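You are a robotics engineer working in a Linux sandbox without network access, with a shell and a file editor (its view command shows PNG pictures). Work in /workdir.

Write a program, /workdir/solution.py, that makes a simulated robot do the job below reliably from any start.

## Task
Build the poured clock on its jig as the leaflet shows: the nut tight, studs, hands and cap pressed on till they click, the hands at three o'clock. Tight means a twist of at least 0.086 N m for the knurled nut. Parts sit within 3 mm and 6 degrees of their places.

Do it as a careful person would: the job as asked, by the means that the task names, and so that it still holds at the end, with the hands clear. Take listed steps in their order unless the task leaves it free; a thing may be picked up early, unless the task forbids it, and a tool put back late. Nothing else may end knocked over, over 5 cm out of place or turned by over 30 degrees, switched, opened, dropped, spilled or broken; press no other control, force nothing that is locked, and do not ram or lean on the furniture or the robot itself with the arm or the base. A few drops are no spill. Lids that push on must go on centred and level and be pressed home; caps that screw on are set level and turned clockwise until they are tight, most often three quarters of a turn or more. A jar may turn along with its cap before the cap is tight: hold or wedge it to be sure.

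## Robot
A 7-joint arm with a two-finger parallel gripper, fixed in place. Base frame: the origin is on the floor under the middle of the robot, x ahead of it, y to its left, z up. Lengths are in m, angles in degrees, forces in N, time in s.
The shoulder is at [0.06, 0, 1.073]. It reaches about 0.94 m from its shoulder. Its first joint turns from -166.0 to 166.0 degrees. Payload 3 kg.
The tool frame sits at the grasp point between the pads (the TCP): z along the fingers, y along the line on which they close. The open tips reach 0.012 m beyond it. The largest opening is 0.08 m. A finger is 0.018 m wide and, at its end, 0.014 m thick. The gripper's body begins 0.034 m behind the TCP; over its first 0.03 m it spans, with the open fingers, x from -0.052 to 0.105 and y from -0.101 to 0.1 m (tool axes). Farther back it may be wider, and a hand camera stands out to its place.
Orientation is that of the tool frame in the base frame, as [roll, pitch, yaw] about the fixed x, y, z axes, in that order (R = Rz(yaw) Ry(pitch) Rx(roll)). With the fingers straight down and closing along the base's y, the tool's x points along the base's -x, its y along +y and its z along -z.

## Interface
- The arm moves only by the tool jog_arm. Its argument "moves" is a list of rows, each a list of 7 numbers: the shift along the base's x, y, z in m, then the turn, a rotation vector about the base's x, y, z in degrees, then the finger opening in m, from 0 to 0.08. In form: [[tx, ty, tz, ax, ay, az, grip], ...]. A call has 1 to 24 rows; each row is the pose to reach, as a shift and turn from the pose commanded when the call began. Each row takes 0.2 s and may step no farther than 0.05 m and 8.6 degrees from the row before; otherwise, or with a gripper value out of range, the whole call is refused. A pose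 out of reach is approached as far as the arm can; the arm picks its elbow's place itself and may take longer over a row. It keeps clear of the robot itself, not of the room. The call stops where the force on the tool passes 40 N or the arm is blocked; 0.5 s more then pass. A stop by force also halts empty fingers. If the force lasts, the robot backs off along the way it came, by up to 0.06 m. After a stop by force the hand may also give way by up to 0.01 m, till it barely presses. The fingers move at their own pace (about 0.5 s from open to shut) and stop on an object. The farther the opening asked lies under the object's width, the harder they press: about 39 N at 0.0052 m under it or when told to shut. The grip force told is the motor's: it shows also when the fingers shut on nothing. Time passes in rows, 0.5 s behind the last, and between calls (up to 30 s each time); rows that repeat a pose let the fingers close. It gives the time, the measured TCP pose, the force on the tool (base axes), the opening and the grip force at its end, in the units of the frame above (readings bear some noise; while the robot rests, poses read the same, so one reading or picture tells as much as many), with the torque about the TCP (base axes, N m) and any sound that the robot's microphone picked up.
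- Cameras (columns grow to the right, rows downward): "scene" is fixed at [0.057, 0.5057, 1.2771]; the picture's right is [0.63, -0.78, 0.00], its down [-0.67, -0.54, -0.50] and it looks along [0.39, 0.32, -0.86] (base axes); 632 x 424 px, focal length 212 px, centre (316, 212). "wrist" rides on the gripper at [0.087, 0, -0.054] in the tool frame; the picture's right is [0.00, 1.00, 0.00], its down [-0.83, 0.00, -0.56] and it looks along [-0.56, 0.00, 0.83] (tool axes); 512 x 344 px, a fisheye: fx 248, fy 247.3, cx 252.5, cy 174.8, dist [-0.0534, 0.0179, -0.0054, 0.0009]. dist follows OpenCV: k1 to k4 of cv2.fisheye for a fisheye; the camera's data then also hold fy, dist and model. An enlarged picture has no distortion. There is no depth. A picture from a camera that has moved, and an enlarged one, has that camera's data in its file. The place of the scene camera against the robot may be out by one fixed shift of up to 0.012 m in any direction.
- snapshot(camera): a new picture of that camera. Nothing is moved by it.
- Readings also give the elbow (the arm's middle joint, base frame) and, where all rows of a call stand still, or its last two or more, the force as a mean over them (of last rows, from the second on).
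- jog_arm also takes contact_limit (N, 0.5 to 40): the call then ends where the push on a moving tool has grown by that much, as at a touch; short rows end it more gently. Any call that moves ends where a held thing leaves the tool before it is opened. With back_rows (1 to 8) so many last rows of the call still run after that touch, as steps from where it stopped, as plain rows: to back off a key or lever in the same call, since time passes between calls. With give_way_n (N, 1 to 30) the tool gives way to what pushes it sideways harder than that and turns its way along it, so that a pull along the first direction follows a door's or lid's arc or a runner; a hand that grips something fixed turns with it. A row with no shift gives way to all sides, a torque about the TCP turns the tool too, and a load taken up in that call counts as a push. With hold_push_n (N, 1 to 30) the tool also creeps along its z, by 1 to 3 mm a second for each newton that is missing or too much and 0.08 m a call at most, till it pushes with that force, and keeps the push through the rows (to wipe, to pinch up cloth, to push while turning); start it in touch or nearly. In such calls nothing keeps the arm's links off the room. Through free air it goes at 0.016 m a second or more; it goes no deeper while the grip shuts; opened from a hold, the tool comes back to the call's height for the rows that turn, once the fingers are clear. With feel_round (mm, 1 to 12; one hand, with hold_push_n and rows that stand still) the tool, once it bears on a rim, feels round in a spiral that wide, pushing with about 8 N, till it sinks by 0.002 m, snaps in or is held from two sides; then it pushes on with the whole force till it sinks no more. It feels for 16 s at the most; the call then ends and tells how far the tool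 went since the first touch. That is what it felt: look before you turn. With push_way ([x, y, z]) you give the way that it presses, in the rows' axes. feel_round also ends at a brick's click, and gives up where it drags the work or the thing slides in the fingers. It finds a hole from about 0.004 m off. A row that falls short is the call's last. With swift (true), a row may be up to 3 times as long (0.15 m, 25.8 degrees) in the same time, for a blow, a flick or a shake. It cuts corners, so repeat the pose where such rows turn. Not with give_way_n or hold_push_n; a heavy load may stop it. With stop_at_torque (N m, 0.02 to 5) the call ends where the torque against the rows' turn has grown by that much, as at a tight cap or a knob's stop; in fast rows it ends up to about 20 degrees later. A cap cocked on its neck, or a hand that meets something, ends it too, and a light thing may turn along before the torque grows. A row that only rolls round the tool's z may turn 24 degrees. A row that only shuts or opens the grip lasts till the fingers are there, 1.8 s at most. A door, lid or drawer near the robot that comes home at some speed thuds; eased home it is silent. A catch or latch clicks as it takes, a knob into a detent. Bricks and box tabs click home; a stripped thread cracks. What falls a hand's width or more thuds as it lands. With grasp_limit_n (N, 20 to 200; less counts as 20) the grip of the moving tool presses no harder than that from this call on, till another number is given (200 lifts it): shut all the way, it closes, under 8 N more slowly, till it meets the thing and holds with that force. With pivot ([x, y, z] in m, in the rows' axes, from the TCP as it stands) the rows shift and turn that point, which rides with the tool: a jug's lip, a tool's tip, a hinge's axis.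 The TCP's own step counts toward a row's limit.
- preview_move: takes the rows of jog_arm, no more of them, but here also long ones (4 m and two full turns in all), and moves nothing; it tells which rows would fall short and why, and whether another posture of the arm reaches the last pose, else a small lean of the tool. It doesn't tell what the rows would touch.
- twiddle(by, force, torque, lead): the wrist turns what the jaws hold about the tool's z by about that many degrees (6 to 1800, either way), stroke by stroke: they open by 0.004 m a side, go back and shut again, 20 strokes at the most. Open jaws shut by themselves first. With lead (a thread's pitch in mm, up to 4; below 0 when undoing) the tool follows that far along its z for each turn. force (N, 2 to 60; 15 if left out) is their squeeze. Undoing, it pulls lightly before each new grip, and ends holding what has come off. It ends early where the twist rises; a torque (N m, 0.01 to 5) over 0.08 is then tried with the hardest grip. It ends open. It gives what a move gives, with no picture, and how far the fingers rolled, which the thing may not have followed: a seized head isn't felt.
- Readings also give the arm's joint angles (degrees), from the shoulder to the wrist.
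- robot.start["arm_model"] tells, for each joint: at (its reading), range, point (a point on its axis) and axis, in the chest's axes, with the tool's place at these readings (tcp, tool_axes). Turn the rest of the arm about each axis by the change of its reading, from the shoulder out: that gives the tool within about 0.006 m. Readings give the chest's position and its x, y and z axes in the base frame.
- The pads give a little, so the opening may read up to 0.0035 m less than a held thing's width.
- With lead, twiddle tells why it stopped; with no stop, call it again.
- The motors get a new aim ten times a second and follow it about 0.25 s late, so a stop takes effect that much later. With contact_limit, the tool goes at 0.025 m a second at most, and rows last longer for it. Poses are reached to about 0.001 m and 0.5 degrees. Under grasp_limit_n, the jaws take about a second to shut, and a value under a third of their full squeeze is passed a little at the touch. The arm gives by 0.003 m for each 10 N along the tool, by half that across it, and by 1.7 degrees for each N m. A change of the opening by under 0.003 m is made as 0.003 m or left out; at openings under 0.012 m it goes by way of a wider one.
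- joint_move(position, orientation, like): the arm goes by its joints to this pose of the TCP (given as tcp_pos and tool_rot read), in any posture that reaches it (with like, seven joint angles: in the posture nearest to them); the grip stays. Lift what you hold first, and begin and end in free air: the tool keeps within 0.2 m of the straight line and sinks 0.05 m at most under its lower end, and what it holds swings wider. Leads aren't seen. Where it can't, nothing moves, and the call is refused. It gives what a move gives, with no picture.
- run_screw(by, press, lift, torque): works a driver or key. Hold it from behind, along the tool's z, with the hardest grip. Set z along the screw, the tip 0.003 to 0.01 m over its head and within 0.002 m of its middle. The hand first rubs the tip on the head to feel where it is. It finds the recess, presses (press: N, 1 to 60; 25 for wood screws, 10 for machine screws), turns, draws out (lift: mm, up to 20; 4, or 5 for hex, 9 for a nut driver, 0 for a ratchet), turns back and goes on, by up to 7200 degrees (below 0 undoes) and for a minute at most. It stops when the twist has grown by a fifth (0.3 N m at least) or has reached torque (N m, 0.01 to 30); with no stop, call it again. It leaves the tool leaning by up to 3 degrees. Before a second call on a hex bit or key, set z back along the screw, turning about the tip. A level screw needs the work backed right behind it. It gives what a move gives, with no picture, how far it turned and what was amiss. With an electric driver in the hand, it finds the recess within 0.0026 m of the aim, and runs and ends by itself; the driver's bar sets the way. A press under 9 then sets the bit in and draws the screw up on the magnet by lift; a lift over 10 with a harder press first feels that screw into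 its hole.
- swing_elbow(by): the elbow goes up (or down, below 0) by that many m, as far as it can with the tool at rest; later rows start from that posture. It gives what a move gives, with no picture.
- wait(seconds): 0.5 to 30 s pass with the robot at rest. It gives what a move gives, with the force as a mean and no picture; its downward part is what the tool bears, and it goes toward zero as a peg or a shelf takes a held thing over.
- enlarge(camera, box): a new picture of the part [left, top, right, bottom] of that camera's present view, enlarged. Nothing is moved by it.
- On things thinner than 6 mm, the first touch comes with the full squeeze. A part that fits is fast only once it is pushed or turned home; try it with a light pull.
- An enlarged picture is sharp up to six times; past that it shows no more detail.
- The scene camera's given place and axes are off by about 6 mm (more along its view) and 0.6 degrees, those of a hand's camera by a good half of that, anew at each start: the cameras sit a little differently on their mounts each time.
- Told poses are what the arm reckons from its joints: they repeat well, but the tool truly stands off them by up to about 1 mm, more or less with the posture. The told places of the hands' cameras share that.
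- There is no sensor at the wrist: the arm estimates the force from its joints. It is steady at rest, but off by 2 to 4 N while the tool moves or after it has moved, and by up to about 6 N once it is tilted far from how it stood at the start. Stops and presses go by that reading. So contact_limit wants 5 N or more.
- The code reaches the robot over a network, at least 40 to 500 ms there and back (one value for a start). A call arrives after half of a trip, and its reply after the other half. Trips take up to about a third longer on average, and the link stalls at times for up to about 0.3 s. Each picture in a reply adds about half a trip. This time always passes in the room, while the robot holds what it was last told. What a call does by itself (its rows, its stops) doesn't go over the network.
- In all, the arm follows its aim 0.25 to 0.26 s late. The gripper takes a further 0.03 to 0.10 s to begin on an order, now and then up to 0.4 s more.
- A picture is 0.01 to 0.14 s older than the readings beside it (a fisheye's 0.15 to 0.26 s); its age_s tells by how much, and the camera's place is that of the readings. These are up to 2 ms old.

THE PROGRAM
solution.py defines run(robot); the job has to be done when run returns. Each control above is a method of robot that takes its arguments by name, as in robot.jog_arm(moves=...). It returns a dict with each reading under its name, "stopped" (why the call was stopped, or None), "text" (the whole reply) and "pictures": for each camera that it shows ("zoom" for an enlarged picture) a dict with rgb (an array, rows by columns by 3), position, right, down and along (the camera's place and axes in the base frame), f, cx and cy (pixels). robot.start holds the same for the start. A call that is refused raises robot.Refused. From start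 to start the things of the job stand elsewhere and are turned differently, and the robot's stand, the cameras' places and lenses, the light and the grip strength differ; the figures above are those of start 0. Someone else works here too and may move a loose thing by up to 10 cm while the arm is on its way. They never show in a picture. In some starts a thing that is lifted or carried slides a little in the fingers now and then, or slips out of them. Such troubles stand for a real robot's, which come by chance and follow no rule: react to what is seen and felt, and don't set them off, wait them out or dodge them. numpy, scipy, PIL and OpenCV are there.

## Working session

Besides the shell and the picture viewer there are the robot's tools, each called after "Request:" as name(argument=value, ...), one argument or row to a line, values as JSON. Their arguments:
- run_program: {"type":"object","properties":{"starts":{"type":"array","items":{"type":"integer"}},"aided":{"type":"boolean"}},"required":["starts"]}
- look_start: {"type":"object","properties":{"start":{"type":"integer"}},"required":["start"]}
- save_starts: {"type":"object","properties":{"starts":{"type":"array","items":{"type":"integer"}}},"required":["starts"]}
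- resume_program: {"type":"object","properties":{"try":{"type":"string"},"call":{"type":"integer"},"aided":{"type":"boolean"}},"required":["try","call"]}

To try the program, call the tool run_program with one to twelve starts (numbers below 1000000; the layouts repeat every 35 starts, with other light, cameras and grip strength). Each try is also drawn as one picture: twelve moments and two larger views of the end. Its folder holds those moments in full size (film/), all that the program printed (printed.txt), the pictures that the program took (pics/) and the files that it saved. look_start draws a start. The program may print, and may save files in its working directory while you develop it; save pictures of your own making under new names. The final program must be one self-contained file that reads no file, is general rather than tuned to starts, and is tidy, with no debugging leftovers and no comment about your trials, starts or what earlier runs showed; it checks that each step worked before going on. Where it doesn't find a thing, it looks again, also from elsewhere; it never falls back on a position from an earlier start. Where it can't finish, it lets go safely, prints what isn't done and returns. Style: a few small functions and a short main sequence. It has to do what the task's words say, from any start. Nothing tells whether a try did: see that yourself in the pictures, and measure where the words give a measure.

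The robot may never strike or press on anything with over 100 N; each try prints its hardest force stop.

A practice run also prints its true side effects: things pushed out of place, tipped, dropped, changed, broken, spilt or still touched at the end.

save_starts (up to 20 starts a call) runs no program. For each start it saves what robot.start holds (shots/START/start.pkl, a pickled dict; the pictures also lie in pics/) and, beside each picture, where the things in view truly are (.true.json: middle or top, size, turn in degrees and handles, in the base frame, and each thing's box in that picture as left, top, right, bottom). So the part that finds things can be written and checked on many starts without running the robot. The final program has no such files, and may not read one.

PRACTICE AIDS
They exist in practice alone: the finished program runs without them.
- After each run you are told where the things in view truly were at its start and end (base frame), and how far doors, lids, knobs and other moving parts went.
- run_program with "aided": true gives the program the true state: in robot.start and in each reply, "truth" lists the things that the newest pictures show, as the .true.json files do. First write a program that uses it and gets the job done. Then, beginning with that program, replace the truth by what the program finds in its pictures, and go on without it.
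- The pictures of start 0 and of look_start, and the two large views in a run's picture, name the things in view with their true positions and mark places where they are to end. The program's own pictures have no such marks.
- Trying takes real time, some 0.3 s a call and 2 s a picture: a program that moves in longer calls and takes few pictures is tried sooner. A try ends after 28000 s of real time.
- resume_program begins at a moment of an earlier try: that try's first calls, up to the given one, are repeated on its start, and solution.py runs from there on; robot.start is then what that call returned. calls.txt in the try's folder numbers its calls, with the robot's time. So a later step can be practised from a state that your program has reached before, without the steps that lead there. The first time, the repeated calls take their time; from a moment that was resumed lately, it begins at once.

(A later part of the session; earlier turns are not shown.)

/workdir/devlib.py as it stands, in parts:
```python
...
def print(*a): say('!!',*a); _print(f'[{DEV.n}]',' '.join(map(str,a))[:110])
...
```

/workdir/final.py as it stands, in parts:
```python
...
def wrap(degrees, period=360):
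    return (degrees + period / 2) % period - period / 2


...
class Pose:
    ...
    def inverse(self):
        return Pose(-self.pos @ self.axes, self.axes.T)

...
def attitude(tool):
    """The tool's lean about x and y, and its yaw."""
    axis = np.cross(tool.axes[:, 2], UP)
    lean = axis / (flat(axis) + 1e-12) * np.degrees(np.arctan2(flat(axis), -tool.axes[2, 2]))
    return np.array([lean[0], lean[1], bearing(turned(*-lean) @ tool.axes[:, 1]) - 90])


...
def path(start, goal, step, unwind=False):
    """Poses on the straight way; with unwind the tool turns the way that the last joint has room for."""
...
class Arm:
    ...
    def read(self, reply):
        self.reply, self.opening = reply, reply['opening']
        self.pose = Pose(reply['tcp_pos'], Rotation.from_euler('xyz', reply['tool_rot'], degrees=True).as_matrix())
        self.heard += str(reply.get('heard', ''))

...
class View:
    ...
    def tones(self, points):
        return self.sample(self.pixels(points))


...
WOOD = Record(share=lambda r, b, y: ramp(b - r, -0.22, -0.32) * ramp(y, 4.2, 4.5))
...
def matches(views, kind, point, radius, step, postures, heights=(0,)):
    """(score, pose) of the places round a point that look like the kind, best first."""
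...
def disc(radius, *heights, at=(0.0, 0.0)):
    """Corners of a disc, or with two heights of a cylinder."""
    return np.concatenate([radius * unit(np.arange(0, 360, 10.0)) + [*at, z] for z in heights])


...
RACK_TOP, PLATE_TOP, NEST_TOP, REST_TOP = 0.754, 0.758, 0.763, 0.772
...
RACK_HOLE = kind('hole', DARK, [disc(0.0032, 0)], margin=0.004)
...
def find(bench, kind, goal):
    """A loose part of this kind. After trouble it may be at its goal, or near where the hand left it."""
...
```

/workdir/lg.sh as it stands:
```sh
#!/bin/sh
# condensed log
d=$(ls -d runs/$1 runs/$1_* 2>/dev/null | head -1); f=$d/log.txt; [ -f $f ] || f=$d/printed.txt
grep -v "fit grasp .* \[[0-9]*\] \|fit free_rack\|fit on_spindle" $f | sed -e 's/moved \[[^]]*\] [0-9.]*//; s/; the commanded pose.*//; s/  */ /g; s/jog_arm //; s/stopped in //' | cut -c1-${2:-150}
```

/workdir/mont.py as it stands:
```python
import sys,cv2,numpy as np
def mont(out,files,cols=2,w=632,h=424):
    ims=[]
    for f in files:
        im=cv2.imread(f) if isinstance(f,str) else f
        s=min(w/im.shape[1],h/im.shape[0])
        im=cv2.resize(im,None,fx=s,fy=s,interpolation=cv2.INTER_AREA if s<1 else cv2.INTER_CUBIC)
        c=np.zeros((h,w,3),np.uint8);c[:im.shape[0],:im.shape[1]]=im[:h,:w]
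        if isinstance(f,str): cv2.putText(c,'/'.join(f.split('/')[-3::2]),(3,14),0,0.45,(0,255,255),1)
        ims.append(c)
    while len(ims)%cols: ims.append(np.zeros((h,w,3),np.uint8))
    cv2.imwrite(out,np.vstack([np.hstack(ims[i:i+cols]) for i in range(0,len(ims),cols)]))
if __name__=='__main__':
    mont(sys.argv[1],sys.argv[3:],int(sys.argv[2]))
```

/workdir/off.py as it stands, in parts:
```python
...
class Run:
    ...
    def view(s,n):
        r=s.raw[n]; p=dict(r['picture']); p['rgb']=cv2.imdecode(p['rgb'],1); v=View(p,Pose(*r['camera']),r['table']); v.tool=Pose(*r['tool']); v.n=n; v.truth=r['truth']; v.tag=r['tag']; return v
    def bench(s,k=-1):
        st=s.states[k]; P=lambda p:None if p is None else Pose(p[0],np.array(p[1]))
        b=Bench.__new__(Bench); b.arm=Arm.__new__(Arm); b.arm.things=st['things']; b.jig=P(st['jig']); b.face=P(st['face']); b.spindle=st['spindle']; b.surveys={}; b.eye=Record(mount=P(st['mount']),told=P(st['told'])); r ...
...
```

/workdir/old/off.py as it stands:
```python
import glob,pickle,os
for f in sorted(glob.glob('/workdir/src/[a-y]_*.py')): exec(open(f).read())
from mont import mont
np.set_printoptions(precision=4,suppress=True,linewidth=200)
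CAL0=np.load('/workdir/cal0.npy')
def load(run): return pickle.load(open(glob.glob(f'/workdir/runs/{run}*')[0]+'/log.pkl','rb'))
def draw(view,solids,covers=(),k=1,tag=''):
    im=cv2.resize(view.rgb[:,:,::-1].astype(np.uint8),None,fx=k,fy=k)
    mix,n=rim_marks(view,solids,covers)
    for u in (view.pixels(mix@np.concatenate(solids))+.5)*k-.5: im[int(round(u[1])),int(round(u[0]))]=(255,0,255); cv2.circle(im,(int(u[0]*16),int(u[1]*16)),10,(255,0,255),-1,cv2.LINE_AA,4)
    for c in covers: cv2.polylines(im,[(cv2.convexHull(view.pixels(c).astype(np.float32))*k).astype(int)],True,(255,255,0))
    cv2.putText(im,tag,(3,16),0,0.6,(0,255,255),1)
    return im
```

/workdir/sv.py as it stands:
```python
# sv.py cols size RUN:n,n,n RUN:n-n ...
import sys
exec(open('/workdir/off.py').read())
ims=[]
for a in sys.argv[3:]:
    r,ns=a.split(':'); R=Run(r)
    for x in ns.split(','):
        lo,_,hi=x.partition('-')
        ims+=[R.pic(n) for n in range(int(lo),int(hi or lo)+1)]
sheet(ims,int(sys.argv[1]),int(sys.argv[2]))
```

```bash
cd /workdir; sed -i 's/fit take \.\*/fit grasp .*/' lg.sh; ./lg.sh 037_start39 200 | awk -F'[][ ]' '$2>=40' | head -70; grep -n "free_rack" runs/037_start36/log.txt | head -8 | cut -c1-200
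```

```text
[41 58] fit examine movement 0 [19, 20] [0.1121 0.4297 0.7572] yaw 82.7 tilt 0.0 q 0.99 | true [ 8.9 -1.7 11.8] yaw -97.0 tilt 0 z [0.74, 0.798]
[41 58] grip at [-0.075 -0.152 0.757] yaw 23 lean 0 shift 0 tips 3.0 w 0.008 clear [ 7. 20. 19. 39. 84.] over -348
[41 58] grip at [-0.075 -0.152 0.757] yaw 23 lean 0 shift 0 tips 3.0 w 0.008 clear [ 7. 20. 19. 39. 84.] over -348
[41 58] grip at [-0.075 -0.152 0.757] yaw 23 lean 0 shift 0 tips 3.0 w 0.008 clear [ 7. 20. 19. 39. 84.] over -348
[41 58] grip at [-0.075 -0.152 0.757] yaw 23 lean 0 shift 0 tips 3.0 w 0.008 clear [ 7. 20. 19. 39. 84.] over -348
[43 62] fit grasp movement [19, 20, 21] [0.1121 0.4298 0.7573] yaw -97.3 tilt 0.3 q 0.98 | true [ 8.9 -1.8 11.7] yaw -97.0 tilt 0 z [0.74, 0.798]
[48 72] fit take_aim movement [22] [0.2726 0.4847 0.7955] yaw -45.2 tilt 0.4 q 0.79 | true [ 6.4 6.3 11.5] yaw -45.0 tilt 0 z [0.778, 0.837]
[48 72] held [-0.4211 -0.1365 14.7892] w 0.007 24.7 aim-pose [-0.0353 -0.2721 0.1333] [22, 32, 41, 129, -40, 32, -26]
[50 76] # [0.273, 0.4834, 0.7948] F [-0.6, -0.3, -0.7] w 0.007 row 6: touch
[51 93] # [0.2737, 0.484, 0.7937] F [-1.5, -0.2, 6.4] w 0.0072 {'the tool went since the first touch': [0.0007, 0.0002, -0.0011]}
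[52 94] # [0.2736, 0.4836, 0.7942] F [0.3, 1.4, 1.7] w 0.0072 row 4: touch
[54 95] fit take_aim movement [23] [0.2724 0.4823 0.7937] yaw -45.5 tilt 0.2 q 0.61 | true [ 6.6 6.7 12.3] yaw -45.0 tilt 5 z [0.774, 0.838]
[54 95] held [ 0. 0.1259 15.291 ] w 0.0072 24.9 aim-pose [-0. 0. 0.] [22, 32, 41, 129, -40, 32, -28]
[56 99] # [0.2732, 0.4846, 0.7959] F [-1.1, 0.1, 1.2] w 0.007 row 6: touch
[57 116] # [0.2724, 0.4831, 0.793] F [1.5, 0.7, 6.0] w 0.0072 {'the tool went since the first touch': [-0.0011, -0.0019, -0.0023]}
[60 118] fit take_aim movement [24] [0.2706 0.4816 0.7925] yaw -47.1 tilt 0.9 q 0.56 | true [ 7.4 6.4 12.5] yaw -46.0 tilt 6 z [0.772, 0.838]
[60 118] held [-0.0114 0.4593 15.4027] w 0.0072 25.2 aim-pose [ 0. -0. 0.] [22, 32, 40, 129, -39, 32, -28]
[62 122] # [0.2739, 0.4848, 0.7954] F [-1.7, -1.2, 0.0] w 0.0072 row 7: touch
[63 139] # [0.2703, 0.4857, 0.7904] F [10.9, -2.9, 7.0] w 0.0072 {'the tool went since the first touch': [-0.0036, 0.0009, -0.0048]}
[63 139] lowered: tool-goal [ 0. 0. -0.3937] F [10.9, -2.9, 7.0]
[68 145] # [0.2671, 0.4862, 0.793] F [-1.5, 0.3, -3.0] w 0.0132 row 3: touch
[68 145] touch 7.0
[73 151] fit seat_movement spindle [25, 26] [0.272 0.4842 0.7744] yaw -45.1 tilt 0.0 q 0.99 
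[73 151] !! seat_movement: it is not down in the nest
[74 153] == seat_movement real 234 cpu 12
[96 180] fit examine movement 0 [36, 37] [0.2668 0.4802 0.7808] yaw 44.9 tilt 0.0 q 0.62 | true [11.2 10.8 6.2] yaw -45.0 tilt 0 z [0.758, 0.816]
[96 180] grip at [-0.001 -0.007 0.781] yaw 0 lean 0 shift 0 tips 3.0 w 0.008 clear [ 61. 58. 46. 50. 108.] over -265
[96 180] grip at [-0.001 -0.007 0.781] yaw 0 lean 0 shift 0 tips 3.0 w 0.008 clear [ 61. 58. 46. 50. 108.] over -265
[96 180] grip at [-0.001 -0.007 0.781] yaw 0 lean 0 shift 0 tips 3.0 w 0.008 clear [ 61. 58. 46. 50. 108.] over -265
[96 180] grip at [-0.001 -0.007 0.781] yaw 0 lean 0 shift 0 tips 3.0 w 0.008 clear [ 61. 58. 46. 50. 108.] over -265
[98 183] fit grasp movement [36, 37, 38] [0.2662 0.48 0.7817] yaw -45.2 tilt 2.0 q 0.60 | true [11.8 11. 5.3] yaw -45.0 tilt 0 z [0.758, 0.816]
[103 191] fit take_aim movement [39] [0.2727 0.4856 0.7984] yaw -43.0 tilt 2.9 q 0.33 | true [11.3 10.4 2.6] yaw -45.0 tilt 1 z [0.771, 0.831]
[103 191] held [ 0.3326 0. 15.1789] w 0.0067 24.7 aim-pose [-0.1176 -0.1866 0.3162] [38, 27, 26, 130, -25, 28, 39]
[105 194] # [0.2726, 0.4844, 0.7993] F [0.2, -1.7, 0.1] w 0.0067 row 4: touch
[106 211] # [0.2713, 0.4836, 0.7977] F [0.7, -1.9, 6.9] w 0.0068 {'the tool went since the first touch': [-0.0015, -0.001, -0.0013]}
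[107 212] # [0.2714, 0.4834, 0.7977] F [1.0, -1.1, 1.2] w 0.0068 row 3: touch
[109 213] fit take_aim movement [40] [0.2706 0.4831 0.7942] yaw -44.8 tilt 0.9 q 0.21 | true [11.4 11.9 8.8] yaw -45.0 tilt 6 z [0.771, 0.836]
[109 213] held [ 0.3326 0. 15.1789] w 0.0068 25.2 aim-pose [0. 0. 0.] [38, 26, 26, 131, -24, 27, 38]
[111 216] # [0.2731, 0.4842, 0.7984] F [-0.8, 0.3, 0.1] w 0.0068 row 4: touch
[112 224] # [0.2711, 0.4843, 0.7986] F [1.2, -1.4, -2.0] w 0.0068 row 3: it sank and bears again, or is held from two sides; {'the tool went since the first touch': [-0.0022, -0.0003, 0.0003]}
[113 225] # [0.2714, 0.484, 0.7981] F [-0.2, -1.6, -1.7] w 0.0068 row 4: touch
[115 226] fit take_aim movement [41] [0.2707 0.4841 0.7947] yaw -45.6 tilt 0.6 q 0.21 | true [11.3 11.9 9.3] yaw -45.0 tilt 6 z [0.771, 0.837]
[115 226] held [ 0.3326 0. 15.1789] w 0.0068 25.1 aim-pose [-0. 0. 0.] [39, 26, 25, 130, -24, 28, 38]
[117 229] # [0.2734, 0.4841, 0.7979] F [0.7, -0.2, -0.1] w 0.0068 row 4: touch
[118 246] # [0.271, 0.4814, 0.7979] F [-6.7, 7.0, 6.2] w 0.0068 {'the tool went since the first touch': [-0.002, -0.0034, -0.0002]}
[119 248] # [0.2705, 0.4817, 0.7978] F [-1.3, 0.4, -0.7] w 0.0068 row 4: touch
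[121 249] fit take_aim movement [42] [0.2697 0.4818 0.793 ] yaw -46.8 tilt 1.1 q 0.29 | true [12.3 11.2 10. ] yaw -45.0 tilt 6 z [0.771, 0.836]
[121 249] held [ 0.3326 0. 15.1789] w 0.0068 25.0 aim-pose [ 0. 0. -0.] [40, 26, 24, 131, -24, 27, 39]
[123 251] # [0.2737, 0.485, 0.8003] F [-0.3, 0.6, 0.1] w 0.0068 row 3: touch
[124 269] # [0.2762, 0.4863, 0.7972] F [-3.8, 6.1, 7.6] w 0.0069 {'the tool went since the first touch': [0.0026, 0.0016, -0.0029]}
[125 270] # [0.2751, 0.4859, 0.7974] F [-1.0, -0.3, 0.2] w 0.0069 row 5: touch
[126 271] !! seat_movement: it did not find its way in
[130 278] == seat_movement real 424 cpu 16
[136 284] fit examine movement 0 [44, 45] [0.2628 0.4833 0.7929] yaw 45.0 tilt 0.0 q 0.58 | true [16.2 7.7 -1.9] yaw -46.0 tilt 6 z [0.758, 0.823]
[136 284] grip at [-0.006 -0.008 0.793] yaw 15 lean 0 shift 0 tips 3.0 w 0.008 clear [192. 185. 161. 156. 136.] over -265
[136 284] grip at [-0.006 -0.008 0.793] yaw 15 lean 0 shift 0 tips 3.0 w 0.008 clear [192. 185. 161. 156. 136.] over -265
[136 284] grip at [-0.006 -0.008 0.793] yaw 15 lean 0 shift 0 tips 3.0 w 0.008 clear [192. 185. 161. 156. 136.] over -265
[136 284] grip at [-0.006 -0.008 0.793] yaw 15 lean 0 shift 0 tips 3.0 w 0.008 clear [192. 185. 161. 156. 136.] over -265
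[138 288] fit grasp movement [44, 45, 46] [0.2629 0.4837 0.7936] yaw -45.0 tilt 2.0 q 0.46 | true [16.1 7.3 -2.6] yaw -46.0 tilt 6 z [0.758, 0.823]
[138 288] !! seat_movement: it is no longer where it was
[139 289] == seat_movement real 440 cpu 19
[145 295] fit examine movement 0 [48, 49] [0.2628 0.4832 0.7927] yaw 44.9 tilt 0.0 q 0.60 | true [16.2 7.8 -1.7] yaw -46.0 tilt 6 z [0.758, 0.823]
[145 295] grip at [-0.006 -0.008 0.793] yaw 15 lean 0 shift 0 tips 3.0 w 0.008 clear [191. 185. 162. 156. 137.] over -265
[145 295] grip at [-0.006 -0.008 0.793] yaw 15 lean 0 shift 0 tips 3.0 w 0.008 clear [191. 185. 162. 156. 137.] over -265
[145 295] grip at [-0.006 -0.008 0.793] yaw 15 lean 0 shift 0 tips 3.0 w 0.008 clear [191. 185. 162. 156. 137.] over -265
[145 295] grip at [-0.006 -0.008 0.793] yaw 15 lean 0 shift 0 tips 3.0 w 0.008 clear [191. 185. 162. 156. 137.] over -265
[147 298] fit grasp movement [48, 49, 50] [0.263 0.4835 0.7935] yaw -45.1 tilt 2.0 q 0.46 | true [16. 7.5 -2.5] yaw -46.0 tilt 6 z [0.758, 0.823]
[147 298] !! seat_movement: it is no longer where it was
[148 300] == seat_movement real 452 cpu 21
[154 305] fit examine movement 0 [52, 53] [0.2628 0.4834 0.793 ] yaw 45.0 tilt 0.0 q 0.59 | true [16.2 7.6 -2. ] yaw -46.0 tilt 6 z [0.758, 0.823]
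32:[77 117]   fit free_rack_hole hole [31, 32] [0.4859 0.5575 0.7538] yaw 0.0 tilt 0.0 q 1.00 moved [-0.3 -0.8 -0.2] 0.0 
```

```bash
cd /workdir && python3 - <<'E'
exec(open('/workdir/off.py').read())
R=Run('037_start36')
print([(n,r['call'],r['tag'][:14]) for n,r in R.raw.items() if 22<n<48])
E
```

```text
[(23, 59, 'seat_movement/'), (24, 61, 'seat_movement/'), (25, 63, 'survey/stud_in'), (26, 65, 'examine/stud_i'), (27, 67, 'examine/stud_i'), (28, 69, 'free_rack_hole'), (29, 71, 'free_rack_hole'), (30, 73, 'free_rack_hole'), (31, 75, 'free_rack_hole'), (32, 77, 'free_rack_hole'), (33, 79, 'grasp/take/car'), (34, 84, 'take_aim/lower'), (35, 90, 'survey/stud_in'), (36, 92, 'examine/stud_i'), (37, 94, 'examine/stud_i'), (38, 96, 'examine/stud_i'), (39, 98, 'examine/stud_i'), (40, 100, 'free_rack_hole'), (41, 102, 'free_rack_hole'), (42, 104, 'free_rack_hole'), (43, 107, 'survey/stud_in'), (44, 109, 'examine/stud_i'), (45, 111, 'examine/stud_i'), (46, 113, 'examine/stud_i'), (47, 115, 'examine/stud_i')]
```

```bash
cd /workdir && python3 sv.py 4 400 037_start36:28-30,40 037_start39:22,23,24,25,36,38,44,46; for d in runs/03[237]_*; do echo $d $(./lg.sh $(basename $d) 200 | awk '/== seat_movement/{f=1} /== clear_studs/{f=0} f' | grep -c "went since") $(./lg.sh $(basename $d) 200 | awk '/== seat_movement/{f=1} /== clear_studs/{f=0} f' | grep "fit seat_movement" | head -1 | cut -c30-90) $(grep -m1 "fit measure_jig" $d/log.txt | sed 's/  */ /g' | cut -c30-100) $(grep -m1 "take_aim movement" $d/log.txt | sed 's/  */ /g' | cut -c34-88); done
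```

```text
runs/032_start0 1 indle [23, 24] [0.3081 0.5188 0.7743] yaw -45.1 tilt 0.0 q 1. [16, 17] [0.3076 0.5191 0.7627] yaw -45.1 tilt 0.0 q 0.97 moved [-1.6 - ] [0.308 0.5188 0.796 ] yaw -44.9 tilt 0.3 q 0.78 moved
runs/032_start1 0 ndle [23, 24] [0.272 0.6966 0.7745] yaw -45.1 tilt 0.0 q 0.94 [16, 17] [0.2721 0.6965 0.7624] yaw -45.1 tilt 0.0 q 0.96 moved [ 2.8 0 ] [0.2722 0.6966 0.7962] yaw -45.4 tilt 0.2 q 0.72 move
runs/032_start10 1 ndle [23, 24] [0.7339 0.1998 0.7744] yaw -89.8 tilt 0.0 q 0.9 [16, 17] [0.7345 0.2006 0.7624] yaw -89.8 tilt 0.0 q 0.95 moved [ 0.8 1 ] [0.7351 0.2004 0.7958] yaw -89.6 tilt 0.6 q 0.78 move
runs/032_start11 0 ndle [23, 24] [0.2719 0.5551 0.7743] yaw -45.1 tilt 0.0 q 0.9 [16, 17] [0.2723 0.5548 0.7627] yaw -45.1 tilt 0.0 q 0.97 moved [ 1.1 - ] [0.2732 0.5546 0.7958] yaw -44.8 tilt 0.3 q 0.82 move
runs/032_start13 0 ndle [23, 24] [0.2368 0.5903 0.7735] yaw -45.0 tilt 0.0 q 0.9 [16, 17] [0.2368 0.5901 0.7624] yaw -45.0 tilt 0.0 q 0.96 moved [-4.4 - ] [0.2371 0.5901 0.7957] yaw -45.1 tilt 0.1 q 0.74 move
runs/032_start14 1 indle [23, 24] [0.2728 0.4845 0.7741] yaw -45.2 tilt 0.0 q 0. [16, 17] [0.2725 0.4837 0.7621] yaw -45.2 tilt 0.0 q 0.94 moved [ 1.3 0 ] [0.2734 0.4848 0.7955] yaw -44.7 tilt 0.6 q 0.80 move
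runs/032_start17 1 ndle [23, 24] [0.272 0.6974 0.7738] yaw -45.0 tilt 0.0 q 0.99 [16, 17] [0.2718 0.6966 0.7626] yaw -45.0 tilt 0.0 q 0.97 moved [ 4.6 - ] [0.2717 0.6965 0.7952] yaw -45.1 tilt 0.4 q 0.76 move
runs/032_start2 0 ndle [23, 24] [0.6855 0.2507 0.7737] yaw -90.0 tilt 0.0 q 0.9 [16, 17] [0.685 0.2506 0.7621] yaw -90.0 tilt 0.0 q 0.96 moved [-0.7 -0 ] [0.685 0.2512 0.796 ] yaw -90.4 tilt 0.5 q 0.72 moved
runs/032_start4 0 ndle [23, 24] [0.2724 0.4836 0.7742] yaw -45.1 tilt 0.0 q 0.9 [16, 17] [0.2723 0.4841 0.7626] yaw -45.1 tilt 0.0 q 0.96 moved [-2.9 0 ] [0.2726 0.485 0.7957] yaw -44.8 tilt 0.6 q 0.81 moved
runs/032_start6 3 indle [25, 26] [0.635 0.2 0.7741] yaw -89.9 tilt 0.0 q 0.98 [16, 17] [0.6352 0.1999 0.7627] yaw -89.9 tilt 0.0 q 0.98 moved [-0.4 - ] [0.6348 0.2002 0.7964] yaw -90.2 tilt 0.3 q 0.72 move
runs/032_start7 1 indle [23, 24] [0.6848 0.1495 0.7734] yaw -89.9 tilt 0.0 q 0. [16, 17] [0.685 0.1502 0.7624] yaw -89.9 tilt 0.0 q 0.96 moved [ 3.4 3. ] [0.6849 0.1499 0.7954] yaw -90.0 tilt 0.2 q 0.55 move
runs/032_start8 0 ndle [23, 24] [ 0.5901 -0.2371 0.7735] yaw -135.0 tilt 0.0 q [16, 17] [ 0.5902 -0.2368 0.7625] yaw -135.0 tilt 0.0 q 0.97 moved [ 0. ] [ 0.5908 -0.2372 0.7961] yaw -135.3 tilt 0.3 q 0.63 m
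runs/033_start37 0 ndle [23, 24] [0.6855 0.2499 0.774 ] yaw -90.3 tilt 0.0 q 0.9 [16, 17] [0.685 0.2498 0.7628] yaw -90.3 tilt 0.0 q 0.98 moved [ 1.4 0. ] [0.685 0.2495 0.7967] yaw -90.7 tilt 0.2 q 0.75 moved
runs/033_start40 1 pindle [46, 47] [0.308 0.591 0.7739] yaw -45.0 tilt 0.0 q 0.9 [16, 17] [0.3079 0.5904 0.7623] yaw -45.0 tilt 0.0 q 0.97 moved [-3.4 - 45] [0.3079 0.5904 0.7967] yaw -44.8 tilt 1.9 q 0.54 mo
runs/033_start42 0 ndle [23, 24] [0.6849 0.1495 0.7734] yaw -90.1 tilt 0.0 q 0.9 [16, 17] [0.6851 0.1498 0.7623] yaw -90.1 tilt 0.0 q 0.97 moved [-0.5 - ] [0.685 0.1498 0.7958] yaw -90.4 tilt 0.2 q 0.63 moved
runs/033_start43 0 indle [30, 31] [ 0.5915 -0.2363 0.7733] yaw -135.0 tilt 0.0 q [16, 17] [ 0.5911 -0.2365 0.7623] yaw -135.0 tilt 0.0 q 0.96 moved [ 1. 9] [ 0.5918 -0.2368 0.7962] yaw -134.2 tilt 0.3 q 0.79
runs/033_start45 1 indle [23, 24] [0.7347 0.1994 0.7739] yaw -90.2 tilt 0.0 q 0. [16, 17] [0.7348 0.1998 0.7621] yaw -90.2 tilt 0.0 q 0.95 moved [-4.9 - ] [0.7353 0.1992 0.7955] yaw -89.8 tilt 0.4 q 0.78 move
runs/033_start46 1 indle [23, 24] [0.2714 0.5559 0.7742] yaw -45.0 tilt 0.0 q 0. [16, 17] [0.2713 0.5551 0.7625] yaw -45.0 tilt 0.0 q 0.98 moved [ 0.1 3 ] [0.2714 0.5549 0.7953] yaw -44.7 tilt 0.2 q 0.84 move
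runs/033_start47 0 ndle [23, 24] [0.2725 0.6261 0.7728] yaw -45.1 tilt 0.0 q 0.9 [16, 17] [0.2719 0.626 0.7623] yaw -45.1 tilt 0.0 q 0.97 moved [-1.3 -3 ] [0.2715 0.6253 0.7952] yaw -44.8 tilt 0.3 q 0.81 move
runs/033_start49 0 indle [23, 24] [0.272 0.4842 0.7732] yaw -44.9 tilt 0.0 q 1.0 [16, 17] [0.2721 0.4843 0.7623] yaw -44.9 tilt 0.0 q 0.97 moved [-1.1 2 ] [0.2726 0.484 0.7949] yaw -44.5 tilt 0.1 q 0.83 moved
runs/033_start50 0 indle [23, 24] [0.166 0.5903 0.7741] yaw -44.9 tilt 0.0 q 0.9 [16, 17] [0.1661 0.5904 0.7627] yaw -44.9 tilt 0.0 q 0.97 moved [ 3. -5 ] [0.1661 0.5911 0.7952] yaw -44.5 tilt 0.5 q 0.81 move
runs/033_start51 0 indle [30, 31] [0.5849 0.25 0.7739] yaw -90.1 tilt 0.0 q 0.99 [16, 17] [0.5851 0.2501 0.7623] yaw -90.1 tilt 0.0 q 0.97 moved [-4.4 0 9] [0.5853 0.2501 0.7959] yaw -90.2 tilt 0.2 q 0.79 mov
runs/033_start53 0 ndle [23, 24] [ 0.5905 -0.1663 0.7743] yaw -135.0 tilt 0.0 q [16, 17] [ 0.5905 -0.1665 0.7624] yaw -135.0 tilt 0.0 q 0.96 moved [-3. ] [ 0.5909 -0.1668 0.7955] yaw -134.9 tilt 0.2 q 0.80 m
runs/033_start54 1 indle [31, 32] [0.272 0.6254 0.7729] yaw -45.2 tilt 0.0 q 0.9 [16, 17] [0.2723 0.6256 0.7618] yaw -45.2 tilt 0.0 q 0.95 moved [-3. -6 ] [0.2717 0.6266 0.7957] yaw -45.2 tilt 0.0 q 0.78 move
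runs/037_start35 0 indle [29, 30] [0.3069 0.5203 0.7731] yaw -44.9 tilt 0.0 q 0. [16, 17] [0.3071 0.5197 0.7622] yaw -44.9 tilt 0.0 q 0.95 moved [ 3.9 - 8] [0.3084 0.5202 0.7958] yaw -44.0 tilt 0.2 q 0.79 mov
runs/037_start36 1 indle [23, 24] [0.2721 0.6975 0.7731] yaw -44.8 tilt 0.0 q 0. [16, 17] [0.2721 0.6969 0.7621] yaw -44.8 tilt 0.0 q 0.92 moved [ 0.9 1 ] [0.2716 0.6978 0.7962] yaw -45.3 tilt 0.4 q 0.69 move
runs/037_start38 0 ndle [23, 24] [0.6351 0.1494 0.774 ] yaw -90.1 tilt 0.0 q 0.9 [16, 17] [0.6351 0.1494 0.7628] yaw -90.1 tilt 0.0 q 0.97 moved [ 1.5 0 ] [0.636 0.1497 0.7956] yaw -89.2 tilt 0.3 q 0.79 moved
runs/037_start39 7 indle [25, 26] [0.272 0.4842 0.7744] yaw -45.1 tilt 0.0 q 0.9 [16, 17] [0.2727 0.484 0.7625] yaw -45.1 tilt 0.0 q 0.98 moved [ 1.5 -3 ] [0.2726 0.4847 0.7955] yaw -45.2 tilt 0.4 q 0.79 move
runs/037_start41 1 indle [23, 24] [0.6355 0.1994 0.7742] yaw -90.0 tilt 0.0 q 0. [16, 17] [0.6349 0.1999 0.7623] yaw -90.0 tilt 0.0 q 0.97 moved [-2.7 - ] [0.6347 0.1998 0.796 ] yaw -90.2 tilt 0.3 q 0.73 move
runs/037_start44 1 indle [23, 24] [0.2731 0.5548 0.773 ] yaw -45.1 tilt 0.0 q 0. [16, 17] [0.2727 0.5544 0.7622] yaw -45.1 tilt 0.0 q 0.96 moved [-0.5 - ] [0.272 0.5545 0.7929] yaw -46.1 tilt 0.5 q 0.71 moved
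runs/037_start48 0 ndle [23, 24] [0.2378 0.5903 0.7742] yaw -44.9 tilt 0.0 q 0.9 [16, 17] [0.237 0.5903 0.7624] yaw -44.9 tilt 0.0 q 0.98 moved [ 3.8 0. ] [0.2367 0.5908 0.7965] yaw -45.0 tilt 0.8 q 0.73 move
runs/037_start52 1 indle [23, 24] [0.2732 0.6961 0.7734] yaw -45.2 tilt 0.0 q 1. [16, 17] [0.2726 0.6964 0.7623] yaw -45.2 tilt 0.0 q 0.96 moved [ 1.4 - ] [0.2725 0.6966 0.7955] yaw -45.4 tilt 0.2 q 0.77 move
runs/037_start75 1 indle [23, 24] [0.3084 0.591 0.7732] yaw -45.0 tilt 0.0 q 0.9 [16, 17] [0.308 0.5904 0.7624] yaw -45.0 tilt 0.0 q 0.96 moved [-1.2 -1 ] [0.3082 0.5912 0.7958] yaw -44.9 tilt 0.2 q 0.82 move
runs/037_start82 0 indle [23, 24] [0.2724 0.6261 0.7746] yaw -45.1 tilt 0.0 q 0. [16, 17] [0.2724 0.6261 0.7627] yaw -45.1 tilt 0.0 q 0.98 moved [-0.8 2 2] [0.2728 0.6261 0.7955] yaw -44.9 tilt 0.1 q 0.78 mov
runs/037_start85 1 indle [23, 24] [0.1663 0.5893 0.7736] yaw -45.2 tilt 0.0 q 0. [16, 17] [0.1662 0.5899 0.7621] yaw -45.2 tilt 0.0 q 0.95 moved [-0.9 2 ] [0.1672 0.5904 0.7954] yaw -45.0 tilt 0.6 q 0.79 move
runs/037_start86 0 ndle [23, 24] [0.5856 0.2496 0.7721] yaw -90.0 tilt 0.0 q 0.9 [16, 17] [0.5845 0.2496 0.7626] yaw -90.0 tilt 0.0 q 0.97 moved [ 3. -3 ] [0.5854 0.2493 0.7953] yaw -90.2 tilt 0.1 q 0.81 move
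```

View /workdir/pics/m.png

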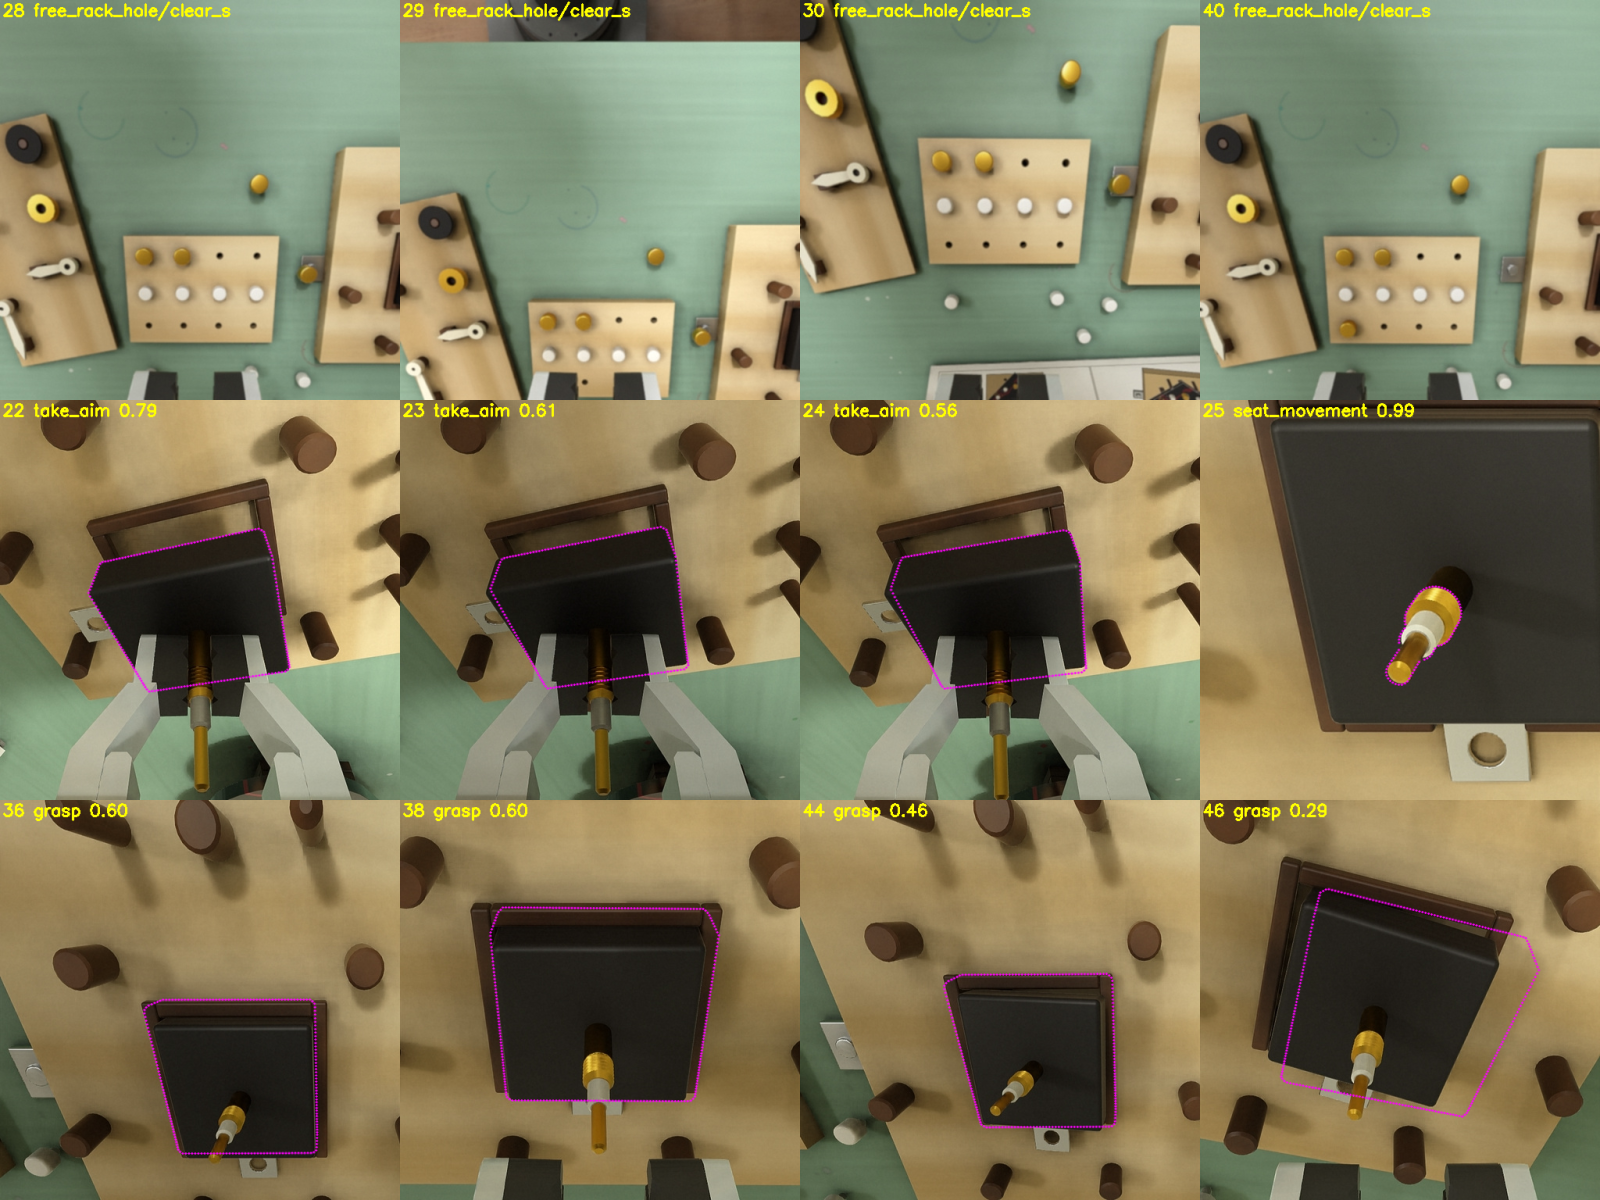

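```bash
cd /workdir && cat > t_hole.py <<'E'
exec(open('/workdir/off.py').read())
import sys
for run,ns in (('037_start36',(28,29,30,40)),('037_start35',None),('037_start52',None),('032_start7',None),('033_start51',None),('037_start48',None)):
    R=Run(run); b=R.bench(2)
    ns=ns or [n for n,r in R.raw.items() if r['tag'].startswith('free_rack')][:1]
    for n in ns:
        v=R.view(n); holes=matches([v],RACK_HOLE,b.jig@[0.2,-0.0,RACK_TOP],0.12,0.001,RACK_HOLE.postures)
        print(run,n,[(round(float(s),2),np.round((b.jig.inverse()@h.pos)[:2],2).tolist(),round(float(WOOD.share(*v.tones(h.pos+disc(0.012,0)[None])).mean()),2)) for s,h in holes[:8]])
        h=holes[0][1]; print('    hole',v.tones(h.pos[None,None]).ravel(),'wood',np.median(v.tones(h.pos+disc(0.012,0)[None]),axis=(1,2)))
E
python3 t_hole.py
python3 - <<'E'
exec(open('/workdir/off.py').read())
import re
for d in sorted(glob.glob('/workdir/runs/03[237]_*')):
    t=open(d+'/log.txt').read(); t=t[:t.find('== clear_studs')]
    R=Run(os.path.basename(d)); b=R.bench(1)
    w=re.findall(r"since the first touch': \[([^\]]*)\]",t)
    g=re.findall(r"grip at .* yaw (-?\d+) lean (\d+)",t)[-1]
    sp=[f for f in R.fits if f['kind']=='spindle'][0]; ta=[f for f in R.fits if f['who']=='take_aim'][0]
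    tool=R.view(ta['views'][0]).tool
    print(d[-11:],'toolyaw',round(wrap(attitude(tool)[2]-b.jig.yaw-90)),'lean',g[1],'final',np.round((b.jig.inverse()@sp['pose'][0])[:2]*1e3,1),'held shift',np.round((ta['pose'][0]-ta['guess'][0])@b.jig.axes*1e3,1),'went',[np.round(np.array(eval(x))@b.jig.axes*1e3,1).tolist() for x in w[:3]])
E
```

```text
037_start36 28 [(0.41, [0.28, 0.05], 0.4), (0.4, [0.28, 0.07], 0.42), (0.4, [0.28, 0.04], 0.41), (0.4, [0.29, 0.03], 0.41), (0.4, [0.28, 0.04], 0.41), (0.38, [0.3, -0.02], 0.4), (0.37, [0.29, 0.01], 0.41), (0.36, [0.31, -0.01], 0.66)]
    hole [ 0.1614 -0.3293  3.4562] wood [ 0.156  -0.1655  4.6388]
037_start36 29 [(0.39, [0.28, 0.07], 0.22), (0.39, [0.28, 0.04], 0.42), (0.37, [0.28, 0.05], 0.42), (0.37, [0.29, 0.02], 0.41), (0.36, [0.29, 0.03], 0.4), (0.36, [0.31, -0.01], 0.74), (0.35, [0.29, 0.01], 0.4), (0.33, [0.3, -0.02], 0.4)]
    hole [ 0.1478 -0.1998  3.8678] wood [0.1104 0.     4.8638]
037_start36 30 [(0.42, [0.31, -0.0], 0.59), (0.42, [0.34, 0.01], 0.59), (0.42, [0.28, 0.07], 0.38), (0.42, [0.29, 0.03], 0.42), (0.41, [0.28, 0.06], 0.41), (0.41, [0.28, 0.05], 0.42), (0.41, [0.28, 0.04], 0.42), (0.4, [0.29, 0.02], 0.41)]
    hole [ 0.4596 -0.3094  3.3947] wood [ 0.321  -0.1642  4.866 ]
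037_start36 40 [(0.42, [0.28, 0.05], 0.4), (0.41, [0.28, 0.06], 0.51), (0.41, [0.28, 0.05], 0.4), (0.4, [0.3, -0.03], 0.41), (0.38, [0.29, 0.03], 0.41), (0.38, [0.29, 0.03], 0.41), (0.37, [0.29, 0.01], 0.42), (0.37, [0.31, -0.01], 0.59)]
    hole [ 0.1462 -0.2662  3.4875] wood [ 0.1874 -0.1662  4.6253]
037_start35 34 [(0.59, [0.15, -0.09], 1.0), (0.59, [0.22, -0.05], 1.0), (0.59, [0.15, -0.05], 1.0), (0.58, [0.15, -0.12], 1.0), (0.57, [0.19, -0.12], 1.0), (0.56, [0.18, -0.05], 1.0), (0.42, [0.07, 0.02], 0.82), (0.41, [0.21, 0.13], 0.0)]
    hole [0.5966 0.1652 2.6782] wood [ 0.4521 -0.0706  4.8254]
037_start52 28 [(0.52, [0.25, 0.05], 1.0), (0.48, [0.25, 0.02], 1.0), (0.48, [0.25, 0.02], 1.0), (0.48, [0.25, 0.02], 1.0), (0.48, [0.25, 0.02], 1.0), (0.45, [0.22, -0.01], 1.0), (0.41, [0.18, -0.01], 1.0), (0.41, [0.18, -0.01], 1.0)]
    hole [ 0.393  -0.345   3.2259] wood [ 0.3411 -0.1987  4.9855]
032_start7 38 [(0.45, [0.15, -0.03], 1.0), (0.45, [0.15, -0.03], 1.0), (0.45, [0.15, -0.03], 1.0), (0.45, [0.15, -0.03], 1.0), (0.41, [0.21, 0.01], 1.0), (0.41, [0.21, 0.04], 1.0), (0.4, [0.15, 0.0], 1.0), (0.4, [0.31, 0.04], 0.66)]
    hole [ 0.456  -0.004   2.4663] wood [ 0.3001 -0.0981  5.0773]
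033_start51 35 [(0.88, [0.32, -0.12], 0.98), (0.63, [0.16, -0.07], 1.0), (0.62, [0.26, -0.11], 1.0), (0.62, [0.26, -0.07], 1.0), (0.62, [0.19, -0.07], 1.0), (0.61, [0.19, -0.11], 1.0), (0.6, [0.22, -0.07], 1.0), (0.57, [0.16, -0.11], 1.0)]
    hole [ 0.3988 -0.0552  3.0721] wood [ 0.369  -0.3299  4.8351]
037_start48 28 [(0.69, [0.22, -0.01], 1.0), (0.68, [0.18, -0.01], 1.0), (0.66, [0.18, 0.02], 1.0), (0.64, [0.18, 0.05], 1.0), (0.62, [0.15, -0.01], 1.0), (0.52, [0.15, 0.05], 1.0), (0.46, [0.31, -0.06], 0.63), (0.45, [0.07, 0.02], 0.83)]
    hole [0.3413 0.0615 2.3073] wood [ 0.3435 -0.1833  4.8034]
/032_start0 toolyaw -15 lean 0 final [0.6 0.1] held shift [ 0.4  0.1 -0.1] went [[1.6, 0.4, -5.2]]
/032_start1 toolyaw 60 lean 0 final [-0.1  0. ] held shift [-0.  -0.1  0.7] went []
032_start10 toolyaw -15 lean 0 final [ 0.9 -0.6] held shift [0.4 0.8 0. ] went [[1.3, -1.4, -4.7]]
032_start11 toolyaw 1 lean 0 final [-0.5 -0. ] held shift [ 0.2  0.1 -0.2] went []
032_start13 toolyaw 45 lean 0 final [-0.2  0.1] held shift [ 0.1 -0.2  0. ] went []
032_start14 toolyaw 0 lean 0 final [-0.4  0.7] held shift [-0.   1.1 -0.7] went [[-0.0, 1.0, -3.4]]
032_start17 toolyaw 105 lean 0 final [-0.4  0.7] held shift [-0.1 -0.3 -0.1] went [[-0.6, -0.4, -4.6]]
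/032_start2 toolyaw 60 lean 0 final [-0.1  0.5] held shift [-0.2 -0.3  0.1] went []
/032_start4 toolyaw 75 lean 0 final [ 0.4 -0.2] held shift [-0.3  0.3 -0.1] went []
/032_start6 toolyaw 135 lean 0 final [-0.  -0.2] held shift [ 0.1 -0.3  0.5] went [[0.2, 0.2, -1.6], [0.7, -2.4, -1.3], [-0.8, -2.3, -5.1]]
/032_start7 toolyaw -30 lean 0 final [ 0.7 -0.2] held shift [ 0.1  0.2 -0.4] went [[1.3, -0.8, -3.6]]
/032_start8 toolyaw 30 lean 0 final [0.2 0.1] held shift [-0.1  0.2  0.5] went []
033_start37 toolyaw 60 lean 0 final [-0.1  0.5] held shift [0.5 0.1 0.3] went []
033_start40 toolyaw 0 lean 0 final [-0.4  0.6] held shift [ 0.1 -0.1  1. ] went [[-0.4, 1.1, -2.4]]
033_start42 toolyaw -30 lean 0 final [ 0.3 -0.3] held shift [ 0.   0.1 -0. ] went []
033_start43 toolyaw 0 lean 14 final [-0.5  0.2] held shift [-0.2  0.4  0. ] went []
033_start45 toolyaw -15 lean 0 final [ 0.4 -0.1] held shift [ 0.4  0.4 -0.5] went [[1.1, -0.8, 0.5]]
033_start46 toolyaw 0 lean 0 final [-0.5  0.6] held shift [-0.   0.2 -0.5] went [[0.3, 1.1, -3.5]]
033_start47 toolyaw 0 lean 0 final [0.4 0.4] held shift [ 0.2 -0.2 -0.6] went []
033_start49 toolyaw 0 lean 0 final [-0.  -0.1] held shift [ 0.2  0.3 -0.2] went []
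033_start50 toolyaw 15 lean 0 final [ 0.  -0.1] held shift [-0.4  0.3 -0.3] went []
033_start51 toolyaw 15 lean 0 final [ 0.1 -0.3] held shift [-0.   0.1 -0.1] went []
033_start53 toolyaw 0 lean 0 final [-0.1 -0.1] held shift [-0.3  0.5 -0.5] went []
033_start54 toolyaw 75 lean 0 final [ 0.  -0.3] held shift [-0.5  0.2 -0.2] went [[0.3, -0.6, -0.3]]
037_start35 toolyaw -15 lean 0 final [-0.6  0.2] held shift [0.1 0.7 0.2] went []
037_start36 toolyaw 60 lean 0 final [-0.4  0.5] held shift [-0.2 -0.2  0.4] went [[-1.0, -0.3, -4.7]]
037_start38 toolyaw 0 lean 0 final [-0.  0.] held shift [-0.   0.2 -0.3] went []
037_start39 toolyaw 75 lean 0 final [-0.6 -0.4] held shift [-0.2  0.2 -0.1] went [[0.4, 0.6, -1.1], [0.6, -2.1, -2.3], [-3.2, -1.9, -4.8]]
037_start41 toolyaw 135 lean 0 final [0.4 0.6] held shift [-0.3 -0.2  0.1] went [[0.6, -0.2, -4.4]]
037_start44 toolyaw 164 lean 0 final [0.  0.5] held shift [-0.  -0.3 -3.1] went [[-0.4, -0.3, -4.2]]
037_start48 toolyaw 60 lean 0 final [0.5 0.6] held shift [-0.1 -0.1  0.4] went []
037_start52 toolyaw 105 lean 0 final [0.7 0.3] held shift [-0.4 -0.  -0.1] went [[0.6, -0.7, -3.9]]
037_start75 toolyaw 0 lean 0 final [-0.1  0.7] held shift [-0.2  0.2  0.3] went [[-0.1, -1.2, -4.7]]
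037_start82 toolyaw 0 lean 0 final [-0.  0.] held shift [ 0.2  0.3 -0.2] went []
037_start85 toolyaw 15 lean 0 final [ 0.4 -0.4] held shift [ 0.1  0.6 -0.2] went [[0.4, -0.4, -4.0]]
037_start86 toolyaw 0 lean 0 final [0.  1.1] held shift [ 0.2  0.4 -0.1] went []
```

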